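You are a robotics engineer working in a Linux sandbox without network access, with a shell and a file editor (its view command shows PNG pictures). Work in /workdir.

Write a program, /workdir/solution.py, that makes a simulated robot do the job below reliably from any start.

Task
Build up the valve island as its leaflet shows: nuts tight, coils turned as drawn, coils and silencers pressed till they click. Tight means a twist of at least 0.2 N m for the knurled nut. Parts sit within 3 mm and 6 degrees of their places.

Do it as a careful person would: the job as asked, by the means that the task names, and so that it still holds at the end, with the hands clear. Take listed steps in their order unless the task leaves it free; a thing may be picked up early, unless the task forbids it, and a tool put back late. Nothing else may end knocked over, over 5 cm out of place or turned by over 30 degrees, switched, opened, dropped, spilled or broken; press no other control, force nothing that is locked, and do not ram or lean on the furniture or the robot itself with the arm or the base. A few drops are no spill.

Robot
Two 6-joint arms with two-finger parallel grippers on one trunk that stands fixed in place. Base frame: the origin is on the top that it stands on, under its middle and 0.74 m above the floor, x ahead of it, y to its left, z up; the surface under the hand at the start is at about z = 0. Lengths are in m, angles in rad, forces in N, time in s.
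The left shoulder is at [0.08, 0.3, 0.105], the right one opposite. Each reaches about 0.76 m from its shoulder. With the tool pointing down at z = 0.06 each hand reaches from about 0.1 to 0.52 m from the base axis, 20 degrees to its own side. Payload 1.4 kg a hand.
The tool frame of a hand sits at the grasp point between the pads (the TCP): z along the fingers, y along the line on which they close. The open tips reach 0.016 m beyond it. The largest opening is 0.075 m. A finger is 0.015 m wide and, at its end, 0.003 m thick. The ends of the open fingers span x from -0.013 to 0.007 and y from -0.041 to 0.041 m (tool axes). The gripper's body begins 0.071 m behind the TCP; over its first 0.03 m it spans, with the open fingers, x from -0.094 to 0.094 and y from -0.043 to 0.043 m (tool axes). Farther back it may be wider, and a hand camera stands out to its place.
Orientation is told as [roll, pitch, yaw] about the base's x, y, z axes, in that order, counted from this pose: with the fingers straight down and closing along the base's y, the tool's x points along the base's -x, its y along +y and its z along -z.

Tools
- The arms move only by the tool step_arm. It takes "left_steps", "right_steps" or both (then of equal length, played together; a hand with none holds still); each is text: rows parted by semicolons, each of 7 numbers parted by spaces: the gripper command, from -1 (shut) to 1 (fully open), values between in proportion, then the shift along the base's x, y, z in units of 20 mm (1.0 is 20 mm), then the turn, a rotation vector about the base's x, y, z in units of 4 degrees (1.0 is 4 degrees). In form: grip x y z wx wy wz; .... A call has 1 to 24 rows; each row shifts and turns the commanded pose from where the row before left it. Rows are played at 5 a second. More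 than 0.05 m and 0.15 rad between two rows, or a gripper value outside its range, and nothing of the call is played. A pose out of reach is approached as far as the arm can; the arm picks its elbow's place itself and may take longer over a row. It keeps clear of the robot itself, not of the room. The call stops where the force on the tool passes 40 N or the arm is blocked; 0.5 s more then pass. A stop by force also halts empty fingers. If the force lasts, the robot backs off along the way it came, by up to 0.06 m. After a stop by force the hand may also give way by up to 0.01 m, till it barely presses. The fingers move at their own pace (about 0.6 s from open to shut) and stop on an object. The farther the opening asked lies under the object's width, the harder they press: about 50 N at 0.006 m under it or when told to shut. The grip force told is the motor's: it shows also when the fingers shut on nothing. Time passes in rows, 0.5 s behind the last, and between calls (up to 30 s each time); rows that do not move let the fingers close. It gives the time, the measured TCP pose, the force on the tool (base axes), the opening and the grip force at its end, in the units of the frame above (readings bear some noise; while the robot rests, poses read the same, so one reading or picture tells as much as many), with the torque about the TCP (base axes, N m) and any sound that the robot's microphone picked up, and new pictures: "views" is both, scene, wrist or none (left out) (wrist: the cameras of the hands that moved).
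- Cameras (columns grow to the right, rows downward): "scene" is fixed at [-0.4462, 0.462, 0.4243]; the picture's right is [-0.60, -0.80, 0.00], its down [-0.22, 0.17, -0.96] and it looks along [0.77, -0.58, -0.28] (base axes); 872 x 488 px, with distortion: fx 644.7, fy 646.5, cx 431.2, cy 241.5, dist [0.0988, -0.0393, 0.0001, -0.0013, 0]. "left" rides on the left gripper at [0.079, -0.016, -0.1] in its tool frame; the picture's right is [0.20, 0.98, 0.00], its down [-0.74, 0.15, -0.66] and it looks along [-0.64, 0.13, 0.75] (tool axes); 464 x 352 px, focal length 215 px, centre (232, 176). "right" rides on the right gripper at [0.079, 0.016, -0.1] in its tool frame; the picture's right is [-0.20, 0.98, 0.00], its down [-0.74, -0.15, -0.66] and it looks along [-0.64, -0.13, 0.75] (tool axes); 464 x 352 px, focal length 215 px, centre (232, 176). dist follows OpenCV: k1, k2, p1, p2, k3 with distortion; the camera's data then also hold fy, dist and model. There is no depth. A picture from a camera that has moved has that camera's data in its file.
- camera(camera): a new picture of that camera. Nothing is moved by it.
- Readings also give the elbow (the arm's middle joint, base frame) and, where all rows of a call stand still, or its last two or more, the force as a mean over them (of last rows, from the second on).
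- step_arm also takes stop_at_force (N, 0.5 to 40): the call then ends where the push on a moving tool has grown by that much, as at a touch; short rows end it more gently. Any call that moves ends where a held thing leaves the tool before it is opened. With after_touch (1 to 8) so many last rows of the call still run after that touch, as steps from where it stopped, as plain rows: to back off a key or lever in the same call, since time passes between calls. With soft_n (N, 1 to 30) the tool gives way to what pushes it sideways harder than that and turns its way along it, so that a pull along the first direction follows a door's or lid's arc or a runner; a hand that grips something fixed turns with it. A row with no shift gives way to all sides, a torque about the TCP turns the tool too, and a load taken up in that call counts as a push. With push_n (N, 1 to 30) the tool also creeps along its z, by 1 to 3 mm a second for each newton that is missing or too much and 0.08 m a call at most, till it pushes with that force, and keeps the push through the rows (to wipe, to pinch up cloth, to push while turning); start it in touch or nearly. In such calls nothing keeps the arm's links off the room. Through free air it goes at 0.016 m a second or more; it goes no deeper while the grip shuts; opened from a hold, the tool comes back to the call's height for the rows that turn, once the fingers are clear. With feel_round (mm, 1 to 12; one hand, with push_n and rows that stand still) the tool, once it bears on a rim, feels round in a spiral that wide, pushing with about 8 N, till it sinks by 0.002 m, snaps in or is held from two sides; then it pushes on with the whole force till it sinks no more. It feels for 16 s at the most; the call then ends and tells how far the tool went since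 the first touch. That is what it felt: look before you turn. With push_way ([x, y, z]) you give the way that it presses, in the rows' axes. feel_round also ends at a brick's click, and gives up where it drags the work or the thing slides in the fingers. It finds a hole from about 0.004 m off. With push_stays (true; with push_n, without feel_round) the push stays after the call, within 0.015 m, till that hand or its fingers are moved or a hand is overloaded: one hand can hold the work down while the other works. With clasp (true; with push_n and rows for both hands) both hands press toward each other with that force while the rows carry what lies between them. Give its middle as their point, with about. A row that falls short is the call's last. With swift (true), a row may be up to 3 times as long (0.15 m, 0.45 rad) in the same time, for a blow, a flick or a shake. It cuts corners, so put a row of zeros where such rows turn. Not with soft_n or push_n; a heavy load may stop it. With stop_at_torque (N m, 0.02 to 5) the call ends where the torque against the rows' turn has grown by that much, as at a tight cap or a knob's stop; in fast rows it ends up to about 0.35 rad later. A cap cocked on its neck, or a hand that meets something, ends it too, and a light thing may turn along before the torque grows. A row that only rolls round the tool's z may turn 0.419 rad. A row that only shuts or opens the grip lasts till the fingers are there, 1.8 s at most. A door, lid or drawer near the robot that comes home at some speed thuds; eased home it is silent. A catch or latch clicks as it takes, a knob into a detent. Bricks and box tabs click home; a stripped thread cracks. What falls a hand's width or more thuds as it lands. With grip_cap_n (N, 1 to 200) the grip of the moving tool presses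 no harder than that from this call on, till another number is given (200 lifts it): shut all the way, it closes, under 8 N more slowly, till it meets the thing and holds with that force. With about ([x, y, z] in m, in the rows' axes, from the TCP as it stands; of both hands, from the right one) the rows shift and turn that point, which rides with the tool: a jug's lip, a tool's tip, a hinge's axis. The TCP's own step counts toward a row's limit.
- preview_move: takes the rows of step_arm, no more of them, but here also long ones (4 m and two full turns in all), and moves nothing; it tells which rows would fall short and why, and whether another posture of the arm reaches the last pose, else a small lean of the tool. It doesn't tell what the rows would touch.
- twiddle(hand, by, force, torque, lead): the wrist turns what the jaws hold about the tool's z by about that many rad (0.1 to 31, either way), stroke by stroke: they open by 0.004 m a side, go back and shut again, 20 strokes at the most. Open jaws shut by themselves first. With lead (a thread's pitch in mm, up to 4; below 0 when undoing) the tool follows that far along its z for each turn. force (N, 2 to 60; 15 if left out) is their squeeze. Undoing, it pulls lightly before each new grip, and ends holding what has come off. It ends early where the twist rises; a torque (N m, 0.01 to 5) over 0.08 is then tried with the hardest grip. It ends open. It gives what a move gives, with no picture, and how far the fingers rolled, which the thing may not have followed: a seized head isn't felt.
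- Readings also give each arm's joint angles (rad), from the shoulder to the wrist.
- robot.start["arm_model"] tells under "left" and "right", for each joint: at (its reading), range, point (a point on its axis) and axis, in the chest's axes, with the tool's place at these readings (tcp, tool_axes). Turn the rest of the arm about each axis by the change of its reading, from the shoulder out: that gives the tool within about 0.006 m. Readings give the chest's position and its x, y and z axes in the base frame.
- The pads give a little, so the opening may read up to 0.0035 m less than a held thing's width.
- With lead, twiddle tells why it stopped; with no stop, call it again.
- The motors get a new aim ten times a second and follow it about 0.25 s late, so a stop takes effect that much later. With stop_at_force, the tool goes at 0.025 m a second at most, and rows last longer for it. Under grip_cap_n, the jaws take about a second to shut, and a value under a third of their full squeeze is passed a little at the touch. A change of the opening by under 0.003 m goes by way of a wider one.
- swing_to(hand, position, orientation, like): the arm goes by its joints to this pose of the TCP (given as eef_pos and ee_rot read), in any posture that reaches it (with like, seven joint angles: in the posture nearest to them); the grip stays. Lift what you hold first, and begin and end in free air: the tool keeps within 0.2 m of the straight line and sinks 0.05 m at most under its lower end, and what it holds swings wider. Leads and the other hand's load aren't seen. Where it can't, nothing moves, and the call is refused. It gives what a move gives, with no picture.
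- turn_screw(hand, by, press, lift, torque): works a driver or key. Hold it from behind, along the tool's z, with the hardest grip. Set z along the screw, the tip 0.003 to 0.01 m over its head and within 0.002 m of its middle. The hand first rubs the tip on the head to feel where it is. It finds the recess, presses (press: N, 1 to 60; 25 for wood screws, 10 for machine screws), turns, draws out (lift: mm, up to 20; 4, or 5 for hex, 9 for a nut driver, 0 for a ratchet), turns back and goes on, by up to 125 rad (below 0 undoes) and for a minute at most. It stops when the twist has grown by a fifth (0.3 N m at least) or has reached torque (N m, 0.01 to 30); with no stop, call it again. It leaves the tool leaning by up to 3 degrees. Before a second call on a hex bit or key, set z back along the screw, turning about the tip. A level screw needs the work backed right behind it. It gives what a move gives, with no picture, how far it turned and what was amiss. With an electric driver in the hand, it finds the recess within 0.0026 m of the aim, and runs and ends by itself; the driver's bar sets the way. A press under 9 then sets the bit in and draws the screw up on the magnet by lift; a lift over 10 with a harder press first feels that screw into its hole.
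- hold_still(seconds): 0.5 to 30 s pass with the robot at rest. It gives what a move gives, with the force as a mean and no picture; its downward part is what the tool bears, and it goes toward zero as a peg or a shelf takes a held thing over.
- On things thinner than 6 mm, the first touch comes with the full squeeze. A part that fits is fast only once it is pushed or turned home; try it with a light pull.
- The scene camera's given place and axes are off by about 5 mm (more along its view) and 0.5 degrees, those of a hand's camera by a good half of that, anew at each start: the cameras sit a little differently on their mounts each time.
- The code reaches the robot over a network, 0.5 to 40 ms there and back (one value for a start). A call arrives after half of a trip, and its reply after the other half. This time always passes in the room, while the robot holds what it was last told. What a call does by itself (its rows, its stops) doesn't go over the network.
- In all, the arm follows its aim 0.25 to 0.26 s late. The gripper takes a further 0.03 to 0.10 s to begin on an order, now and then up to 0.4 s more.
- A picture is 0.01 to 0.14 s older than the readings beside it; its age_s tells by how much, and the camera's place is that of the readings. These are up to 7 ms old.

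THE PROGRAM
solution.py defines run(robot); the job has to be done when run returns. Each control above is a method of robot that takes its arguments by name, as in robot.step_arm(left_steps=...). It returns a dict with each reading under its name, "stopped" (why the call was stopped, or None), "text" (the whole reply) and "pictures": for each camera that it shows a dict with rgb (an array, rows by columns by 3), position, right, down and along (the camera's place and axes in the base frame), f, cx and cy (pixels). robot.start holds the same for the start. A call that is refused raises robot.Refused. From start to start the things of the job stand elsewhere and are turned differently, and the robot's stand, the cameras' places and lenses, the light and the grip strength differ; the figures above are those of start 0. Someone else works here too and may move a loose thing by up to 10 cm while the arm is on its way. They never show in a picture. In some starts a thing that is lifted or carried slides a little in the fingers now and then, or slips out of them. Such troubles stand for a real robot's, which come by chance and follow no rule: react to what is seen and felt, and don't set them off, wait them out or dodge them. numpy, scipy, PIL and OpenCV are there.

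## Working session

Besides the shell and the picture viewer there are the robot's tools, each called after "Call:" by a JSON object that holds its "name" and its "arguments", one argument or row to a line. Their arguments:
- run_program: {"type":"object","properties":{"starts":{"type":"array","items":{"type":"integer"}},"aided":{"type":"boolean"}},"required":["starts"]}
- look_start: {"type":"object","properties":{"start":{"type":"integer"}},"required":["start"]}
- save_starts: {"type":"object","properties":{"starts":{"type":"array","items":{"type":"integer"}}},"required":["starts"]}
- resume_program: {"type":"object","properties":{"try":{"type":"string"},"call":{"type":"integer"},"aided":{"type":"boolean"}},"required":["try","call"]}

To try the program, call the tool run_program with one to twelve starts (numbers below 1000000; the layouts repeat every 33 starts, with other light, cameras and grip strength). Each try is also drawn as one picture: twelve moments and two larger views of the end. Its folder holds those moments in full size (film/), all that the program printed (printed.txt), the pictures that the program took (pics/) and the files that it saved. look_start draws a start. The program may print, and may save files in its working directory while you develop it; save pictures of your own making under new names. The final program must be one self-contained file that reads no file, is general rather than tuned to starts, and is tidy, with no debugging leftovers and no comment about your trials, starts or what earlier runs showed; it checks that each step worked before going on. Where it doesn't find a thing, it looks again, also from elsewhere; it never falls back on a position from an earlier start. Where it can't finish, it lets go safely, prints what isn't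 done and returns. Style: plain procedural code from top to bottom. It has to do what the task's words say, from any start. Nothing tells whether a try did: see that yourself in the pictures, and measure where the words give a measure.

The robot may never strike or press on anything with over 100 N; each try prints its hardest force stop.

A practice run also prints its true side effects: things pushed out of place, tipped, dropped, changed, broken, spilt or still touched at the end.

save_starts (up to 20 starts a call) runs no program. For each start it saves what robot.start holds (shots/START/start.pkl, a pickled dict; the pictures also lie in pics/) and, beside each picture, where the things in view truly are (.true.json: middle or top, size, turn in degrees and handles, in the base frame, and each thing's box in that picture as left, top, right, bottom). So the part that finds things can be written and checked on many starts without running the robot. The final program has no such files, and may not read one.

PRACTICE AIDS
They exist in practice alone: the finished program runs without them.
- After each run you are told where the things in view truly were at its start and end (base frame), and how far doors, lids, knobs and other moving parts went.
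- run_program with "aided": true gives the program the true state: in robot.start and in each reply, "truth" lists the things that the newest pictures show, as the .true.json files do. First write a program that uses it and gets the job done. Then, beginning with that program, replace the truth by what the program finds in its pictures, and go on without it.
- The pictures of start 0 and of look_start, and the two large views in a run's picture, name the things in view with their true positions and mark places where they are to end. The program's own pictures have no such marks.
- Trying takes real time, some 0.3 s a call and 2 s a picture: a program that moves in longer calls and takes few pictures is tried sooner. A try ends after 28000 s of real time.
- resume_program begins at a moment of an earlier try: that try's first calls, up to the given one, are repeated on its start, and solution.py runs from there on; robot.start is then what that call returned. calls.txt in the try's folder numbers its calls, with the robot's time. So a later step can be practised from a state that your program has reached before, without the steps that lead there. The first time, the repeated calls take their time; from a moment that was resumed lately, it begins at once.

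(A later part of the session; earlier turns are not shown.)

```bash
cd /workdir && cat src/50_motion.py src/60_look.py
```

```text
# ---------------------------------------------------------------- room to move

def beads(a, b, radius, spacing):
    """Balls in a row from a to b (mm), as rows of x, y, z and radius in m."""
    n = int(norm(np.subtract(b, a)) / spacing) + 2
    return np.c_[np.linspace(a, b, n), np.full(n, radius)] / 1000


def placed(T, balls):
    return np.c_[apply(T, balls[:, :3]), balls[:, 3]]


POLE = np.vstack([beads((0, 0, 0), (0, 0, 25), 52, 25), beads((0, 0, 60), (-5, 0, 85), 40, 25),
                  beads((-10, 0, 110), (-200, 0, 600), 21, 25)])
UPPER_ARM = np.vstack([beads((0, 0, 0), (0, 0, 45), 44, 25), beads((0, 0, 70), (0, 0, 190), 34, 25),
                       beads((0, 0, 215), (0, 0, 264), 46, 25)])
FOREARM = beads((45, 0, 55), (245, 0, 60), 35, 25)
WRIST = beads((45, 0, -30), (50, 0, -74), 38, 50)
FOOT_PLATES = shape(*[box(24, 96, y - 100, y + 100, 0, 3) for y in (-300, 300)])
FITTINGS = shape(box(-60, -46, -64, 64, -22, -6))
LEAFLET_STAND = shape(box(-9, 120, -220, 220, 0, 320))
LOOSE_TOP = 0.055
CELL = 0.01
GRID = np.stack(np.meshgrid(np.arange(-0.4, 1.0, CELL), np.arange(-1.1, 1.1, CELL), 0.0, indexing="ij"), -1)[:, :, 0]


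def on_map(table, P):
    """What a map of the table holds under these points."""
    cells = np.rint((P[..., :2] - GRID[0, 0, :2]) / CELL).astype(int).clip(0, np.array(table.shape) - 1)
    return table[cells[..., 0], cells[..., 1]]


def hand_balls(hand, width):
    """Balls that cover the hand, its camera and its fingers."""
    half, s = max(43, width * 500 + 25) - 4, SIDE[hand]
    rail = [(-3, -half, 66), (92, -half, 66), (92, half, 66), (-3, half, 66)]
    rows = [beads(a, b, 4, 16) for a, b in zip(rail, rail[1:] + rail[:1])]
    rows += [beads((44, 0, 115), (44, 0, 190), 35, 40), beads((-86, -17 * s, 108), (-84, -17 * s, 110), 19, 9),
             beads((-65, -14 * s, 118), (0, 0, 145), 11, 25)]
    for side in (-1, 1):
        y = side * (width * 500 + np.array([1, 2, 6.5, 23, 16]))
        rows += [beads(a, b, 1, 6) for a, b in (
            ((-6, y[1], -15), (11, y[1], -15)), ((-6, y[1], -15), (-6, y[2], 13)), ((-6, y[2], 13), (-6, y[3], 52)),
            ((11, y[1], -15), (31, y[2], 13)), ((31, y[2], 13), (48, y[4], 34)), ((48, y[4], 34), (72, y[3], 62)),
            ((11, y[0], -13), (72, y[0], 62)))]
    return np.vstack(rows)


def part_balls(kind):
    """Balls along the edges of a part."""
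    rows = []
    for P in SHAPES[kind]["solids"]:
        if len(P) == 8:
            rows += [beads(P[i] * 1000, P[i | bit] * 1000, 0, 8) for i in range(8) for bit in (1, 2, 4) if not i & bit]
        else:
            rows.append(np.c_[P[::2], np.zeros(len(P) // 2)])
    return np.vstack(rows)


def arm_balls(hand, frames):
    """Balls that cover the arm's foot and its two long links."""
    foot = beads((60, 300 * SIDE[hand], 0), (60, 300 * SIDE[hand], 60), 38, 30)
    return foot, np.vstack([placed(frames[1], UPPER_ARM), placed(frames[2], FOREARM)])


def whole_arm(hand, q=None):
    frames = links(ARMS[hand]["base"], joints(hand) if q is None else q)
    return np.vstack([*arm_balls(hand, frames), placed(frames[3], WRIST), placed(frames[6], hand_balls(hand, OPEN))])


def things(but=()):
    """What stands on the table, as pairs of pose and model."""
    out = [(part["pose"], SHAPES[part["kind"]]) for part in WORLD["parts"]
           if part["state"] in ("loose", "placed") and not any(part is other for other in but)]
    out += [(np.eye(4), FOOT_PLATES), (WORLD["manifold"], SHAPES["manifold"]), (WORLD["manifold"], FITTINGS),
            (WORLD["leaflet"], LEAFLET_STAND)]
    return [(T, model) for T, model in out if T is not None]


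def room(hand, width=None, but=(), floor=LOOSE_TOP, other=None):
    """Gathers what clearance() needs: the moving balls and all that they must keep off."""
    arm, held = ARMS[hand], ARMS[hand]["held"]
    tool = hand_balls(hand, max(arm["width"], arm["grip"]) if width is None else width)
    if held:
        tool = np.vstack([tool, placed(held["in_hand"], part_balls(held["kind"]))])
    boxes = [(inv(T), P.min(0), P.max(0)) for T, model in things(but) for P in model["solids"]]
    into, low, high = (np.array(column) for column in zip(*boxes))
    return {"hand": hand, "tool": tool, "opening": width, "floor": floor,
            "fixed": np.vstack([POLE + (0, 0, 0, 0.004), whole_arm(OTHER[hand], other) + (0, 0, 0, 0.014)]),
            "turn": into[:, :3, :3].transpose(0, 2, 1),
            "offset": (into[:, :3, 3] - (low + high) / 2)[:, None], "half": (high - low)[:, None] / 2}


def ball_gap(A, B):
    return (cdist(A[:, :3], B[:, :3]) - A[:, 3:] - B[:, 3]).min()


def clearance(space, q):
    """The least distance of the arm at these joint angles from anything else."""
    frames = links(ARMS[space["hand"]]["base"], q)
    tool = np.vstack([placed(frames[6], space["tool"]), placed(frames[3], WRIST)])
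    foot, arm = arm_balls(space["hand"], frames)
    balls = np.vstack([tool, arm[5:]])
    beyond = np.abs(balls[:, :3] @ space["turn"] + space["offset"]) - space["half"]
    gaps = norm(beyond.clip(0)) + beyond.max(2).clip(None, 0) - balls[:, 3]
    wrist_ahead = apply(inv(frames[0]), frames[4][:3, 3])[0] - 0.06
    return min(gaps.min(), ball_gap(balls, space["fixed"]), ball_gap(tool, np.vstack([foot, arm[:-4]])), wrist_ahead,
               (tool[:, 2] - tool[:, 3]).min() - space["floor"], (on_map(WORLD["open"], balls) - balls[:, 3]).min())


def between(a, b, step):
    """Joint angles on the way from a to b, with the wrist's joints allowed longer steps."""
    return np.linspace(a, b, int(norm((b - a) * (1, 1, 1, 0.7, 0.6, 0.5)) / step) + 2)[1:]


def route(space, start, goal, margin):
    """Joint angles through which the arm gets from start to goal with room to spare, or None."""
    ends = [(q, clearance(space, q)) for q in (start, goal)]

    def free(q):
        return clearance(space, q) > min([margin] + [gap - 0.002 + 0.03 * norm(q - end) for end, gap in ends])

    def open_way(a, b):
        way = between(a, b, 0.035)
        return all(free(q) for q in way[2::5]) and all(free(q) for q in way)

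    if open_way(start, goal):
        return [goal]
    chance = np.random.default_rng(0)
    trees = [[(start, [])], [(goal, [goal])]]
    for attempt in range(300):
        share = (0.5, 0.0, 1.0)[attempt % 3] if attempt < 12 else chance.uniform()
        q = start + share * (goal - start)
        lift = 0.08 * (attempt // 3 + 1) if attempt < 12 else chance.uniform(0, 0.4)
        q = q + lift * np.array([0, -0.6, -0.4, 0.6, 0, 0]) + chance.normal(0, 0.3 * (attempt >= 12), 6)
        q = q.clip(JOINT_LOW + 0.12, JOINT_HIGH - 0.12)
        if not free(q) or tilt_of(forward(BASES["left"], q)) > 1.0:
            continue
        ways = [next((way for node, way in sorted(tree, key=lambda n: norm(n[0] - q))[:3] if open_way(node, q)), None)
                for tree in trees]
        if None not in ways:
            return ways[0] + [q] + ways[1][::-1]
        for tree, way in zip(trees, ways):
            if way is not None:
                tree.append((q, way + [q]))
    return None


# ---------------------------------------------------------------- moving

def rows(hand, path, opening):
    """The steps from pose to pose of a path, as the robot takes them."""
    steps = [(2 * opening / OPEN - 1, *(b[:3, 3] - a[:3, 3]) / 0.02,
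              *Rotation.from_matrix(b[:3, :3] @ a[:3, :3].T).as_rotvec() / np.radians(4)) for a, b in zip(path, path[1:])]
    return {hand + "_steps": "; ".join(" ".join("%.4f" % v for v in step) for step in steps)}


def play(hand, aims, **options):
    """Sends the hand through these poses (as the motors read them); tells whether it ran to their end."""
    arm, path = ARMS[hand], [ARMS[hand]["aim"]]
    for aim in aims:
        last, d = path[-1], delta(path[-1], aim)
        n = int(max(norm(d[:3]) / 0.045, norm(d[3:]) / 0.145)) + 1
        path += [moved(last, d * k / n) for k in range(1, n)] + [aim]
    for first in range(0, len(path) - 1, 24):
        stretch = path[first:first + 25]
        reply = note(WORLD["robot"].step_arm(**rows(hand, stretch, arm["grip"]), **options))
        arm["aim"] = stretch[-1]
        WORLD["heard"] += str(reply.get("heard") or "")
        log('play', hand, len(stretch) - 1, options, 'lag', mm(delta(arm['aim'], arm['read'])), 'F', arm['force'], 'T', arm['torque'], 'w', arm['width'], reply[hand + '_grasp_force'])  # DEV
        lag = norm(delta(arm["aim"], arm["read"]) * (1, 1, 1, 0.1, 0.1, 0.1))
        if reply["stopped"] or "out of reach" in reply["text"] or lag > 0.03:
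            arm["aim"] = arm["read"]
            if reply["stopped"] or lag > 0.008:
                return False
    return True


def as_read(hand, T):
    """The pose that the motors read when the hand truly is at T."""
    q = inverse(ARMS[hand]["base"], T)
    if np.isnan(q).any():
        return T @ inv(hand_pose(hand)) @ ARMS[hand]["read"]
    return forward(BASES[hand], q - ARMS[hand]["offsets"])


def leeway(hand, T):
    """How far the joints stay from their limits at one or many poses; below zero out of reach."""
    q = inverse(ARMS[hand]["base"], T)
    both = np.stack([q, q - ARMS[hand]["offsets"]])
    return np.nan_to_num(np.minimum(both - JOINT_LOW, JOINT_HIGH - both).min(axis=(0, -1)), nan=-1.0)


def posture(hand, T):
    return inverse(ARMS[hand]["base"], T)


def glide(hand, T, stride=0.02, **options):
    """Moves the hand straight to T."""
    start, goal = ARMS[hand]["aim"], as_read(hand, T)
    d = delta(start, goal)
    n = int(max(norm(d[:3]) / stride, norm(d[3:]) / 0.12)) + 1
    return play(hand, [moved(start, d * (k + 1) / n) for k in range(n)], **options)


def come_to_rest(hand):
    """In free air the hand rests about where it is told to; this corrects the record of that after a push."""
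    arm = ARMS[hand]
    arm["aim"] = moved(arm["aim"], 0.6 * delta(arm["aim"], arm["read"]))


def berth(hand, poses, opening):
    """The robot keeps well off its own body. Asks it how much room it has to spare at these poses."""
    arm = ARMS[hand]
    if abs(arm["grip"] - opening) > 0.001:
        grip(hand, opening)
    way = np.linspace(joints(hand), posture(hand, poses[0]), 4)[1:-1] - arm["offsets"]
    beside = [shift(x, y) @ poses[-1] for by in (0.004, 0.009) for x, y in ((by, 0), (0, by), (-by, 0), (0, -by))]
    path = [arm["aim"]] + [forward(BASES[hand], q) for q in way] + [as_read(hand, T) for T in [*poses, *beside]]
    text = WORLD["robot"].preview_move(**rows(hand, path, opening))["text"]
    short = re.search(r"fall short: row ([\d, ]*\d).*robot's body", text)
    spare = [1.0] * len(way) + [-1.0] * len(poses) + [0.0042] * 4 + [0.0065] * 4
    return min(spare[int(row) - 1] for row in short.group(1).split(",")) if short else 1.0


def travel(hand, goal, margin=0.02):
    """Takes the arm to these joint angles round all that is in the way; tells whether it got there."""
    arm = ARMS[hand]
    for _ in range(2):
        space, start = room(hand), joints(hand)
        stops = route(space, start, goal, margin) or route(space, start, goal, margin / 3)
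        if stops is None:
            log('NO ROUTE', hand, start, goal)  # DEV
            return False
        way = np.vstack([between(a, b, 0.06) for a, b in zip([start] + stops, stops)])
        if play(hand, [forward(BASES[hand], q - arm["offsets"]) for q in way]):
            come_to_rest(hand)
            return True
        if arm["held"] and arm["width"] < 0.003:
            break
        margin += 0.02
    return False


def grip(hand, width, **options):
    ARMS[hand]["grip"] = min(max(width, 0.0), OPEN)
    return play(hand, [ARMS[hand]["aim"]], **options)


# ---------------------------------------------------------------- looking round

TABLE_TONE = np.array([-0.31, 0.0], np.float32)
PARKED = np.array([0.0, -0.4, 1.75, 1.4, 0.0, 0.0])


def tones(rgb):
    """Red and blue against green, as logarithms."""
    level = np.log(cv2.GaussianBlur(np.asarray(rgb, np.float32), (0, 0), 0.9) + 6)
    return level[..., ::2] - level[..., 1:2]


def balance_colours(hand, rgb):
    """Finds a camera's colour cast from the grey gripper and the table."""
    tone = tones(rgb)
    off = tone - TABLE_TONE
    table = norm(off - np.median(tone[300:340, 120:340], axis=(0, 1))) < 0.15
    ARMS[hand]["cast"] = np.median(off[table], axis=0) if table.any() else np.zeros(2, np.float32)


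def look(hand, picture=None):
    """A picture of the hand's camera, with all that is needed to use it later."""
    rgb = (picture or WORLD["robot"].camera(camera=hand)["pictures"][hand])["rgb"]
    rgb = np.ascontiguousarray(rgb, np.uint8)
    arm = ARMS[hand]
    if "cast" not in arm:
        balance_colours(hand, rgb)
    view = {"hand": hand, "rgb": rgb, "image": cv2.GaussianBlur(rgb.astype(np.float32), (0, 0), 0.6),
            "joints": arm["joints"], "width": arm["width"], "tone": tones(rgb) - arm["cast"]}
    into, robot = inv(camera_pose(view)), np.zeros(SIZE, np.uint8)
    own = arm_balls(hand, links(arm["base"], joints(hand)))
    for ball in placed(into, np.vstack([POLE, whole_arm(OTHER[hand]), *own])):
        if ball[2] > 0.02:
            cv2.circle(robot, pixels(ball[:3]).astype(int).tolist(), int((ball[3] + 0.003) * FOCAL / ball[2]), 1, -1)
    view["mask"] = gripper_mask(hand, arm["width"]) | robot
    table, green = (norm(view["tone"] - TABLE_TONE) < 0.15) & (view["mask"] == 0), view["image"][..., 1]
    view["light"] = green / (np.median(green[table]) if table.any() else 100)
    view["table"] = (table & (view["light"] > 0.38)).astype(np.uint8)
    view["colours"] = colours(view)
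    return view


def in_sight(camera, mask, P, far):
    """Which points a camera sees from near enough and steeply enough, and their pixels."""
    Q = apply(inv(camera), P)
    uv, distance = pixels(Q), norm(Q)
    seen = in_picture(uv, 6) & (distance < far) & (camera[2, 3] - P[..., 2] > 0.45 * distance)
    return seen & (sample(mask, uv) == 0), uv


def footprint(T, solids, margin):
    """The cells of the map that lie under the solids or near them."""
    cells = (apply(T, np.vstack(solids))[:, 1::-1] - GRID[0, 0, 1::-1]) / CELL
    under = cv2.fillConvexPoly(np.zeros(GRID.shape[:2], np.uint8), cv2.convexHull(np.rint(cells).astype(np.int32)), 1)
    return grown(under, round(margin / CELL)) > 0


def map_table():
    """Maps where bare table was seen. Wide stretches without any may hold something tall, and the arms keep off."""
    bare, looks = np.zeros(GRID.shape[:2], bool), np.zeros(GRID.shape[:2])
    for view in WORLD["views"]:
        camera = camera_pose(view)
        seen, uv = in_sight(camera, view["mask"], GRID, 0.6)
        bare |= seen & (sample(cv2.erode(view["table"], np.ones((5, 5), np.uint8)), uv) > 0)
        looks += in_sight(camera, grown(view["mask"], 10), GRID, 0.45)[0] * view["fresh"]
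    known = bare | (GRID[..., 0] < 0.33) & (np.abs(GRID[..., 1]) < 0.39) | (norm(np.abs(GRID) - (0, 0.3, 0)) < 0.16)
    for T, model in things():
        known |= footprint(T, model["solids"], 0.04)
    wide = grown(cv2.distanceTransform((~known).astype(np.uint8), cv2.DIST_L2, 5) > 9, 13) & ~known
    inside, outside = (cv2.distanceTransform(cells, cv2.DIST_L2, 5) for cells in (wide, 1 - wide))
    WORLD.update(bare=bare, looks=looks, open=(outside - inside) * CELL)


def go_and_look(hand, merit, least):
    """Looks from the posture whose camera pose has the most merit, if that is worth it."""
    ARMS[hand]["grip"] = OPEN
    arm, chance, space = ARMS[hand], WORLD["chance"], room(hand)
    Q = chance.uniform((-1.9, -0.7, 0.8, -0.75, -0.25, -1.95), (1.9, 0.9, 2.4, 0.25, 0.25, 1.95), (1500, 6))
    Q[:, 3] += np.pi - Q[:, 1] - Q[:, 2]
    poses = [(q, forward(arm["base"], q)) for q in Q[Q[:, 3] < 1.42]]
    rated = [(merit(T @ arm["mount"]), q) for q, T in poses if 0.095 < T[2, 3] < 0.26]
    rated = sorted((r for r in rated if r[0] > least), key=lambda r: -r[0] / (6 + norm(r[1] - joints(hand))))
    for q in itertools.islice((q for _, q in rated if clearance(space, q) > 0.025), 3):
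        if travel(hand, q, 0.025):
            return look(hand)
    return None


def keep(view):
    """Adds a view to what is known of the table."""
    WORLD["views"].append(view)
    view["fresh"] = True
    found = all(part["state"] != "placed" for part in WORLD["parts"]) and find_manifold(view)
    if found:
        add_sighting(view, found)
        if WORLD["manifold"] is None:
            seen = camera_pose(view) @ found["pose"]
            WORLD["manifold"] = frame(rz(yaw_of(seen)), (*seen[:2, 3], MANIFOLD_TOP))
        calibrate()
    map_table()


def sweep(hand):
    """Looks over the arm's half of the table until all of it was seen twice."""
    mask, cells = grown(gripper_mask(hand, OPEN), 10), GRID[::3, ::3]
    half = (cells[..., 0] > 0) & (cells[..., 1] * SIDE[hand] > -0.03) & (norm(cells - BASES[hand]) < 0.68)
    half &= norm(cells - BASES[hand] * (1, 1, 0)) > 0.06
    for _ in range(14):
        looks, inside = WORLD["looks"][::3, ::3], WORLD["open"][::3, ::3]
        need = half * ((looks == 0) * (inside > -0.06) + (inside > 0.01) * (2 - looks).clip(0) ** 2)
        P, need = cells[need > 0], need[need > 0]
        view = len(P) and go_and_look(hand, lambda camera: need @ in_sight(camera, mask, P, 0.45)[0], 10)
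        if not view:
            break
        keep(view)


def look_at(hand, point, distance, earlier=()):
    """Looks at a point from about this distance, and otherwise than from the earlier camera poses."""
    mask = grown(gripper_mask(hand, OPEN), 20)

    def merit(camera):
        seen, uv = in_sight(camera, mask, np.array([point]), 0.45)
        novelty = min([1.0] + [norm(delta(camera, other) * (5, 5, 5, 1, 1, 1)) for other in earlier if seen[0]])
        off = np.r_[(uv[0] - (232, 100)) / (200, 110), (norm(camera[:3, 3] - point) - distance) / 0.12]
        return seen[0] * novelty / (1 + off @ off)

    return go_and_look(hand, merit, 0.02)


def park(hand):
    return np.abs(joints(hand) - PARKED).max() < 0.12 or travel(hand, PARKED)


def survey():
    """Draws both arms back, calibrates them and maps the table."""
    first = {hand: look(hand, WORLD["robot"].start["pictures"][hand]) for hand in SIDE}
    for hand in SIDE:
        play(hand, [forward(BASES[hand], q) for q in between(joints(hand), PARKED, 0.06)])
    for hand in SIDE:
        view = look(hand)
        calibrate_mount(hand, [first[hand], view])
        keep(look(hand, view))
    for hand in SIDE:
        sweep(hand)
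        park(hand)
    for hand in SIDE if WORLD["manifold"] is not None else ():
        calibrate_mount(hand, [view for view in WORLD["views"] if view["hand"] == hand])
        for _ in range(6):
            earlier = [camera_pose(s) for s in WORLD["sightings"] if s["hand"] == hand and norm(s["pose"][:3, 3]) < 0.3]
            view = len(earlier) < 6 and look_at(hand, WORLD["manifold"][:3, 3], 0.19, earlier)
            if not view:
                break
            keep(view)
        park(hand)
```

```bash
cd /workdir && cat src/65_find.py src/70_plan.py
```

```text
# ---------------------------------------------------------------- finding the leaflet and the parts

KINDS = {"blue": ["valve"], "red": ["valve"], "yellow": ["valve", "silencer"], "grey": ["nut", "coil", "stand"]}


def find_leaflet():
    """Finds the leaflet's board from the notch that its foot leaves in the bare table, then from its edges."""
    bare, guesses = WORLD["bare"].astype(np.float32), []
    around = np.stack(np.meshgrid(*[np.arange(-32, 33) * CELL] * 2, indexing="ij"), -1)
    for yaw in yaw_of(WORLD["manifold"]) + np.radians(np.arange(-40, 41)):
        x, y = np.moveaxis(around @ rz(yaw)[:2, :2], -1, 0)
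        beyond = np.maximum(-x, np.abs(y) - 0.21)
        kernel = np.sign(beyond) * (np.abs(beyond) < 0.03) * (x < 0.12)
        match = cv2.filter2D(bare, -1, kernel / (kernel > 0).sum())
        guesses.append((match.max(), frame(rz(yaw), GRID.reshape(-1, 3)[match.argmax()])))
    match, foot = max(guesses, key=lambda guess: guess[0])
    fits = [(view, fit(view["image"], view["mask"], SHAPES["leaflet"], inv(camera_pose(view)) @ foot @ LEAFLET_LEAN,
                       spread(4, 4, 2, 0.4, 0.4, 0.8), (6, 4, 3, 2))) for view in WORLD["views"]]
    steps = [delta(foot, camera_pose(view) @ f["pose"] @ inv(LEAFLET_LEAN))
             for view, f in fits if f["score"] > 0.7 and f["count"] > 80]
    log('leaflet', match, foot[:2, 3], np.degrees(yaw_of(foot)), len(steps))  # DEV
    if match > 0.6 and len(steps) > 3:
        WORLD["leaflet"] = moved(foot, np.median(steps, axis=0) * (1, 1, 0, 0, 0, 1)) @ LEAFLET_LEAN


def colours(view):
    """For each colour of the parts, the pixels that have it."""
    red, blue = np.moveaxis(view["tone"], -1, 0)
    out = {"blue": blue > 0.25, "yellow": blue < -0.28, "red": (red > 0.2) & (blue >= -0.28)}
    dark = view["light"] < 0.55 * cv2.morphologyEx(view["light"].clip(0, 1.2), cv2.MORPH_CLOSE, np.ones((81, 81)))
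    gaudy = cv2.morphologyEx(sum(out.values()).astype(np.uint8), cv2.MORPH_OPEN, np.ones((3, 3)))
    out["grey"] = ((norm(view["tone"] - TABLE_TONE) > 0.15) | dark) & (grown(gaudy, 2) == 0)
    return {colour: cv2.morphologyEx(found.astype(np.uint8), cv2.MORPH_CLOSE, np.ones((5, 5)))
            for colour, found in out.items()}


def covered(view, but):
    """The pixels where the robot or a known thing is in the picture."""
    into, mask = inv(camera_pose(view)), np.zeros(SIZE, np.uint8)
    for T, model in things(but):
        paint(mask, (SHAPES["leaflet"] if model is LEAFLET_STAND else model)["solids"], into @ T)
    return grown(mask, 3) | view["mask"]


def place_of(part):
    return apply(part["pose"], middle(part["kind"]))


def settled(kind, pose):
    """The nearest pose in which the part rests flat on the table, or None if it is far from any."""
    for lying in (lying @ spin for lying in RESTS[kind] for spin in spins(kind)):
        flat = pose @ inv(lying)
        if tilt_of(flat) < 0.1 and abs(flat[2, 3]) < 0.007:
            return frame(rz(yaw_of(flat)), apply(pose, middle(kind)) * (1, 1, 0)) @ lying
    return None


def fit_lying(view, mask, part, slack, reaches):
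    """Fits a part that lies about where it is thought to. Gives a find: the part's pose and how sure that is."""
    camera, kind = camera_pose(view), part["kind"]
    lever = twists(part["pose"], shift(*place_of(part)))
    turn = 0.01 if kind in ROUND and abs(part["pose"][2, 2]) > 0.9 else 2 * slack
    found = fit(view["image"], mask, SHAPES[kind], inv(camera) @ part["pose"],
                lever @ spread(slack, slack, 1.5, 0.4, 0.4, turn) @ lever.T, reaches)
    figure = paint(np.zeros(SIZE, np.uint8), SHAPES[kind]["solids"], found["pose"])
    inside, outside = (view["colours"][part["colour"]][(area > 0) & (mask == 0)]
                       for area in (figure, grown(figure, 5) - grown(figure, 2)))
    likeness = inside.sum() / (len(inside) + 1) - outside.sum() / (len(outside) + 1)
    return {"kind": kind, "colour": part["colour"], "pose": camera @ found["pose"], "count": found["count"],
            "fit": found, "like": likeness,  # DEV
            "sure": found["score"] * np.clip(likeness / 0.6, 0, 1) * min(1, found["seen"] / 0.7)}


def lay_over(view, mask, blob, kind, pose):
    """Shifts a part over the table till its figure lies on the blob. Gives how well they agree, and the pose."""
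    camera, goal = camera_pose(view), cv2.moments(blob)
    for _ in range(2):
        figure = paint(np.zeros(SIZE, np.uint8), SHAPES[kind]["solids"], inv(camera) @ pose) & ~mask
        uv = np.array([(m["m10"], m["m01"]) / np.float64(m["m00"] + 1e-6) for m in (goal, cv2.moments(figure))])
        there, here = on_plane(camera, uv, apply(pose, middle(kind))[2])
        pose = shift(*(there - here)) @ pose
    return cv2.countNonZero(figure & blob) / cv2.countNonZero(figure | blob), pose


def spot(view, wanted, fallen):
    """The finds of the wanted parts in a view; with `fallen`, also of those that don't stand upright."""
    camera, finds = camera_pose(view), []
    mask = covered(view, [part for part in WORLD["parts"] if part["state"] == "loose"])
    for colour, kind in sorted({(part["colour"], part["kind"]) for part in wanted}):
        count, labels, stats, centres = cv2.connectedComponentsWithStats(view["colours"][colour] & ~mask)
        places = on_plane(camera, np.nan_to_num(centres), middle(kind)[2])
        near = in_sight(camera, np.zeros(SIZE, np.uint8), places, 0.48)[0]
        for label in (k for k in range(1, count) if near[k] and stats[k, 4] > 30):
            blob, place = (labels == label).astype(np.uint8), shift(*places[label, :2])
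            size = paint(np.zeros(SIZE, np.uint8), SHAPES[kind]["solids"], inv(camera) @ place).sum()
            if not 0.3 * size < stats[label, 4] < 2.8 * size:
                continue
            guesses = [lay_over(view, mask, blob, kind, place @ frame(rz(yaw)) @ lying)
                       for lying in RESTS[kind][:None if fallen else 1] for yaw in yaws(kind, lying)]
            fits = [fit_lying(view, mask, {"kind": kind, "colour": colour, "pose": pose}, 5, (5, 3, 2, 2))
                    for overlap, pose in sorted(guesses, key=lambda g: -g[0])[:12 if fallen else 4] if overlap > 0.4]
            finds += sorted((f for f in fits if f["sure"] > 0.4), key=lambda f: -f["sure"])[:1]
    return finds


def yaws(kind, lying):
    """The turns about the vertical that make a difference for a part that lies so."""
    return [0.0] if kind in ROUND and abs(lying[2, 2]) > 0.9 else np.radians(np.arange(0, 360, 15))


def gather(finds):
    """Merges the finds of many views into one for each place, the surest first."""
    def weight(find):
        return (find["sure"] - 0.3) ** 2 * np.sqrt(find["count"])

    out = []
    for find in sorted(finds, key=weight, reverse=True):
        same = [other for other in out if other["kind"] == find["kind"] and norm(place_of(other) - place_of(find)) < 0.02]
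        if same:
            same[0]["weight"] += weight(find)
        else:
            out.append(dict(find, weight=weight(find)))
    return sorted(out, key=lambda find: -find["weight"])


def take_stock(views, fallen):
    """Gives each part whose place isn't known the surest find of its sort that is not another part."""
    lost = [part for part in WORLD["parts"] if part["state"] == "lost"]
    for find in gather([find for view in views for find in spot(view, lost, fallen)]):
        taken = any(norm(place_of(part) - place_of(find)) < 0.022 for part in WORLD["parts"] if part["state"] == "loose")
        part = next((part for part in lost if part["state"] == "lost" and alike(part, find)), None)
        if part and not taken and find["weight"] > 0.9 and find["sure"] > 0.58:
            part.update(state="loose", pose=find["pose"])
            log('FOUND', part['colour'], part['kind'], place_of(part) * 1e3, 'tilt', np.degrees(tilt_of(part['pose'])), find['weight'], find['sure'])  # DEV


def alike(a, b):
    return (a["kind"], a["colour"]) == (b["kind"], b["colour"])


def search(part):
    """Looks for a lost part: first round its last place, then over the whole table. Tells whether it was found."""
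    views = []
    if part["pose"] is not None:
        last = place_of(part) * (1, 1, 0)
        hand = min(SIDE, key=lambda hand: norm(BASES[hand] - last))
        park(OTHER[hand])
        for aside in ((0, 0, 0), (0, 0, 0), (0.08, 0, 0), (0, 0.08, 0), (-0.08, 0, 0), (0, -0.08, 0)):
            views += filter(None, [look_at(hand, last + aside, 0.24, [camera_pose(view) for view in views])])
            if len(views) > 1:
                take_stock(views, True)
            if part["state"] == "loose":
                return True
    for view in WORLD["views"]:
        view["fresh"] = False
    map_table()
    for hand in SIDE:
        park(OTHER[hand])
        sweep(hand)
    take_stock([view for view in WORLD["views"] if view["fresh"]], True)
    return part["state"] == "loose"


# ---------------------------------------------------------------- choosing grasps

PINCH = shift(-0.002, 0, 0.008)
MOST_LEAN = np.radians(53)
TOLL = {"valve": 2.0, "nut": 2.0, "coil": 2.0, "silencer": 4.0}
ENTRY = {"valve": 0.040, "nut": 0.012, "coil": 0.0235, "silencer": 0.0115}


def grasps(centre, width, turns, cost=0.0, gape=18, leans=np.arange(-180, 180, 7.5)):
    """Poses of the hand that pinch a part at this point (mm), along the y axes of the turns."""
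    return [{"pose": frame(R @ ry(lean), np.array(centre) / 1000) @ PINCH, "width": width / 1000,
             "opening": (width + gape) / 1000, "cost": cost} for R in turns for lean in np.radians(leans)]


def spares_part(kind, grasp):
    """Whether the hand, as it closes, meets the part with nothing but its pads."""
    balls = placed(grasp["pose"], np.vstack([hand_balls(hand, width) for hand in SIDE
                                             for width in (grasp["width"] + 0.009, grasp["opening"])]))
    return all(((balls[:, :3] @ E[:, :3].T + E[:, 3]).max(1) - balls[:, 3]).min() > 0.003
               for E in SHAPES[kind]["planes"])


ACROSS, ALONG, UPRIGHT = [np.eye(3), rz(np.pi)], [rz(QUARTER), rz(-QUARTER)], [rx(QUARTER), rx(-QUARTER)]
ALL_ROUND = [rz(a) for a in np.radians(np.arange(0, 360, 30))]
GRASPS = {kind: [grasp for grasp in options if spares_part(kind, grasp)] for kind, options in {
    "valve": [*grasps((-10, 0, 16), 28, ACROSS), *grasps((14, 0, 16), 28, ACROSS, 0.5, 12),
              *grasps((2, 0, 14), 27.7, UPRIGHT),
              *grasps((28, 0, 42.5), 9.8, ALL_ROUND, 2.0, 18, (-52, -49, -45, -38, -20, -5))],
    "nut": [*grasps((0, 0, 11.5), 26, ACROSS[:1]), *grasps((0, 0, 14), 26, ACROSS[:1], 0.5, 10),
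            *grasps((0, 0, 8), 15.8, UPRIGHT, 0.4)],
    "coil": [*grasps((0, 0, 16), 27.8, ACROSS), *grasps((0, 0, 13), 27.8, ACROSS, 0.4, 12),
             *grasps((8, 0, 13), 45.7, ALONG, 0.7), *grasps((0, 0, 13), 25.8, UPRIGHT, 0.4)],
    "silencer": [*grasps((0, 0, 29), 16, ACROSS[:1]), *grasps((-5, 0, 28), 16, ACROSS[:1], 0.6, 12)],
}.items()}


def heights(kind, pose):
    """How far a part at this pose must be lifted straight up, and how far before it is carried off."""
    return (ENTRY[kind] + 0.008, ENTRY[kind] + 0.028) if on_island(pose) else (0.025, 0.065)


def on_island(pose):
    return np.all(np.abs(apply(inv(WORLD["manifold"]), pose[:3, 3])[:2]) < (0.048, 0.114))


def above(hand, T, height):
    """A pose about this high over T, drawn toward the shoulder or leaning more if the arm needs that."""
    inward = (BASES[hand] - T[:3, 3])[:2]
    poses = [shift(*(by * inward / norm(inward)), height) @ T for by in (0, 0.015, 0.03, 0.045, 0.06)]
    eased = forward(ARMS[hand]["base"], posture(hand, poses[0]).clip(JOINT_LOW + 0.11, JOINT_HIGH - 0.11))
    return next((pose for pose in poses[:5 if norm(inward) > 0.25 else 1] if leeway(hand, pose) > 0.025), eased)


def elbow_room(space, T, near, hover):
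    """The least clearance of the arm on its way down to T; below zero also where the arm would not go there."""
    hand = space["hand"]
    poses = np.array([above(hand, T, hover), shift(z=near) @ T, shift(z=near / 2) @ T, T])
    if leeway(hand, poses).min() < 0.005:
        return -1.0
    gap = min(clearance(space, q) for q in posture(hand, poses))
    by_the_body = T[0, 3] < 0.21 and abs(T[1, 3]) < 0.52
    return min(gap, berth(hand, poses, space["opening"])) if gap > 0.004 and by_the_body else gap


def grasp_room(hand, part, grasp):
    return room(hand, grasp["opening"], [part], -0.02, PARKED)


def spins(kind):
    """The turns about its own axis that leave a part the same."""
    return np.array([frame(rz(a)) for a in np.radians(np.arange(0, 360 if kind in ROUND else 1, 10))])


def grasp_costs(kind, poses, lift):
    """How awkward each grasp is for a part at each pose, by pose, hand, grasp and spin."""
    spun, balls = poses[:, None] @ spins(kind), hand_balls("left", 0.03)
    balls[:, 3] += 0.004 * (balls[:, 2] > 0.04)
    costs = np.full((len(poses), 2, len(GRASPS[kind]), spun.shape[1]), np.inf, np.float32)
    for g, grasp in enumerate(GRASPS[kind]):
        up = spun[:, :, 2] @ grasp["pose"]
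        fits = (up[..., 2] > np.cos(MOST_LEAN)) & (np.abs(up[..., 1]) < 0.14)
        fits[fits] = (up[fits][:, ::2] @ balls[:, ::2].T - balls[:, 3]).min(1) + up[fits][:, 3] > 0.0005
        for h, hand in enumerate(SIDE if fits.any() else ()):
            T = spun[fits] @ grasp["pose"]
            spare = np.minimum(leeway(hand, T), leeway(hand, shift(z=lift) @ T))
            cost = grasp["cost"] + 5 * (1 - T[:, 2, 2]) + 0.03 / spare.clip(0.01)
            costs[:, h, g][fits] = np.where(spare > 0.02, cost, np.inf)
    return costs


def can_pick(part):
    kind, hands = part["kind"], list(SIDE)
    near, hover = heights(kind, part["pose"])
    costs = grasp_costs(kind, part["pose"][None], near)[0]
    return any(elbow_room(grasp_room(hands[h], part, GRASPS[kind][g]),
                          part["pose"] @ spins(kind)[s] @ GRASPS[kind][g]["pose"], near, hover) > 0.008
               for h, g, s in np.argwhere(costs < 1.5))


def stopovers(part):
    """Poses on free table at which the part could be set down, to be gripped anew."""
    free = WORLD["bare"] & ~footprint(WORLD["manifold"], SHAPES["manifold"]["solids"][:1], 0.03)
    for T, model in things([part]):
        free &= ~footprint(T, model["solids"], CELL)
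    gap = cv2.distanceTransform(free.astype(np.uint8), cv2.DIST_L2, 5) * CELL
    places = GRID[(gap > (0.055 if part["kind"] == "valve" else 0.035)) & (GRID[..., 0] > 0.1)
                  & (norm(GRID - (0.06, 0, 0)) < 0.52)]
    if not len(places):
        return []
    chance, rests = WORLD["chance"], RESTS[part["kind"]][:1 if tilt_of(part["pose"]) < 0.3 else None]
    return [frame(rz(chance.uniform(-np.pi, np.pi)), place) @ rests[k % len(rests)]
            for k, place in enumerate(chance.choice(places, 400 if part["kind"] in ROUND else 1500))]


def cheapest_chain(costs, goals, toll):
    """The cheapest way from pose 0 to a goal as moves (from, grasp, to), given the costs by pose and grasp."""
    to_go, choices = np.where(goals, 0, np.inf).astype(np.float32), []
    for _ in range(4):
        onward = costs + to_go[:, None]
        total = costs + onward.min(0) + toll
        choices.append((total.argmin(1), onward.argmin(0)))
        to_go = np.minimum(to_go, total.min(1))
    chain, at = [], 0
    for grasp_at, goal_of in reversed(choices):
        if not goals[at]:
            chain.append((at, grasp_at[at], goal_of[grasp_at[at]]))
            at = chain[-1][2]
    return to_go[0], chain


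def plan(part, seat, between_poses=()):
    """The first move of the best way to bring a part to its seat, by way of these poses if need be; else None.

    With no seat, it is the best move to any of these poses.
    """
    kind, hands = part["kind"], list(SIDE)
    poses = np.array([part["pose"], WORLD["manifold"] @ (np.eye(4) if seat is None else seat), *between_poses])
    goals = np.arange(len(poses)) > 1 if seat is None else np.arange(len(poses)) == 1
    costs = grasp_costs(kind, poses, heights(kind, poses[0])[0])
    costs[1] = 2 * grasp_costs(kind, poses[1:2], heights(kind, poses[1])[0])[0]
    costs = costs.reshape(len(poses), -1, costs.shape[-1])
    useful = np.flatnonzero(np.isfinite(costs).any(axis=(0, 2)))
    costs, checked, turns = costs[:, useful], set(), spins(kind)
    least = costs.min(2)
    for _ in range(2000 if len(useful) else 0):
        total, chain = cheapest_chain(least, goals, TOLL[kind])
        if not np.isfinite(total):
            break
        moves, known = [], len(checked)
        for start, g, goal in chain:
            hand, grasp = hands[useful[g] // len(GRASPS[kind])], GRASPS[kind][useful[g] % len(GRASPS[kind])]
            ends = []
            for p in (start, goal):
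                s = costs[p, g].argmin()
                ends.append(poses[p] @ turns[s])
                if (p, g, s) not in checked:
                    checked.add((p, g, s))
                    T = ends[-1] @ grasp["pose"]
                    gap = elbow_room(grasp_room(hand, part, grasp), T, *heights(kind, poses[p])) + 0.008 * (p == 1)
                    costs[p, g, s] += max(0.0, 0.006 / (gap - 0.002) - 0.6) if gap > 0.004 + 0.006 * (p == 1) else np.inf
                    costs[p, g, s] += sum(h == hand and norm(delta(T, F) * (20, 20, 20, 1, 1, 1)) < 0.4
                                          for h, F in WORLD["failed"])
                    least[p, g] = costs[p, g].min()
            moves.append({"part": part, "hand": hand, "grasp": grasp, "start": ends[0], "goal": ends[1],
                          "last": goal == 1, "cost": total})
        if len(checked) == known:
            return moves[0]
    return None


def next_move(parts, seat):
    """The move to begin with, for whichever of these parts gets to the seat most easily."""
    moves = list(filter(None, (plan(part, seat) for part in parts)))
    if all(move["cost"] > 2 * TOLL[move["part"]["kind"]] + 0.6 for move in moves):
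        moves += filter(None, (plan(part, seat, stopovers(part)) for part in parts))
    return min(moves, key=lambda move: move["cost"], default=None)
```

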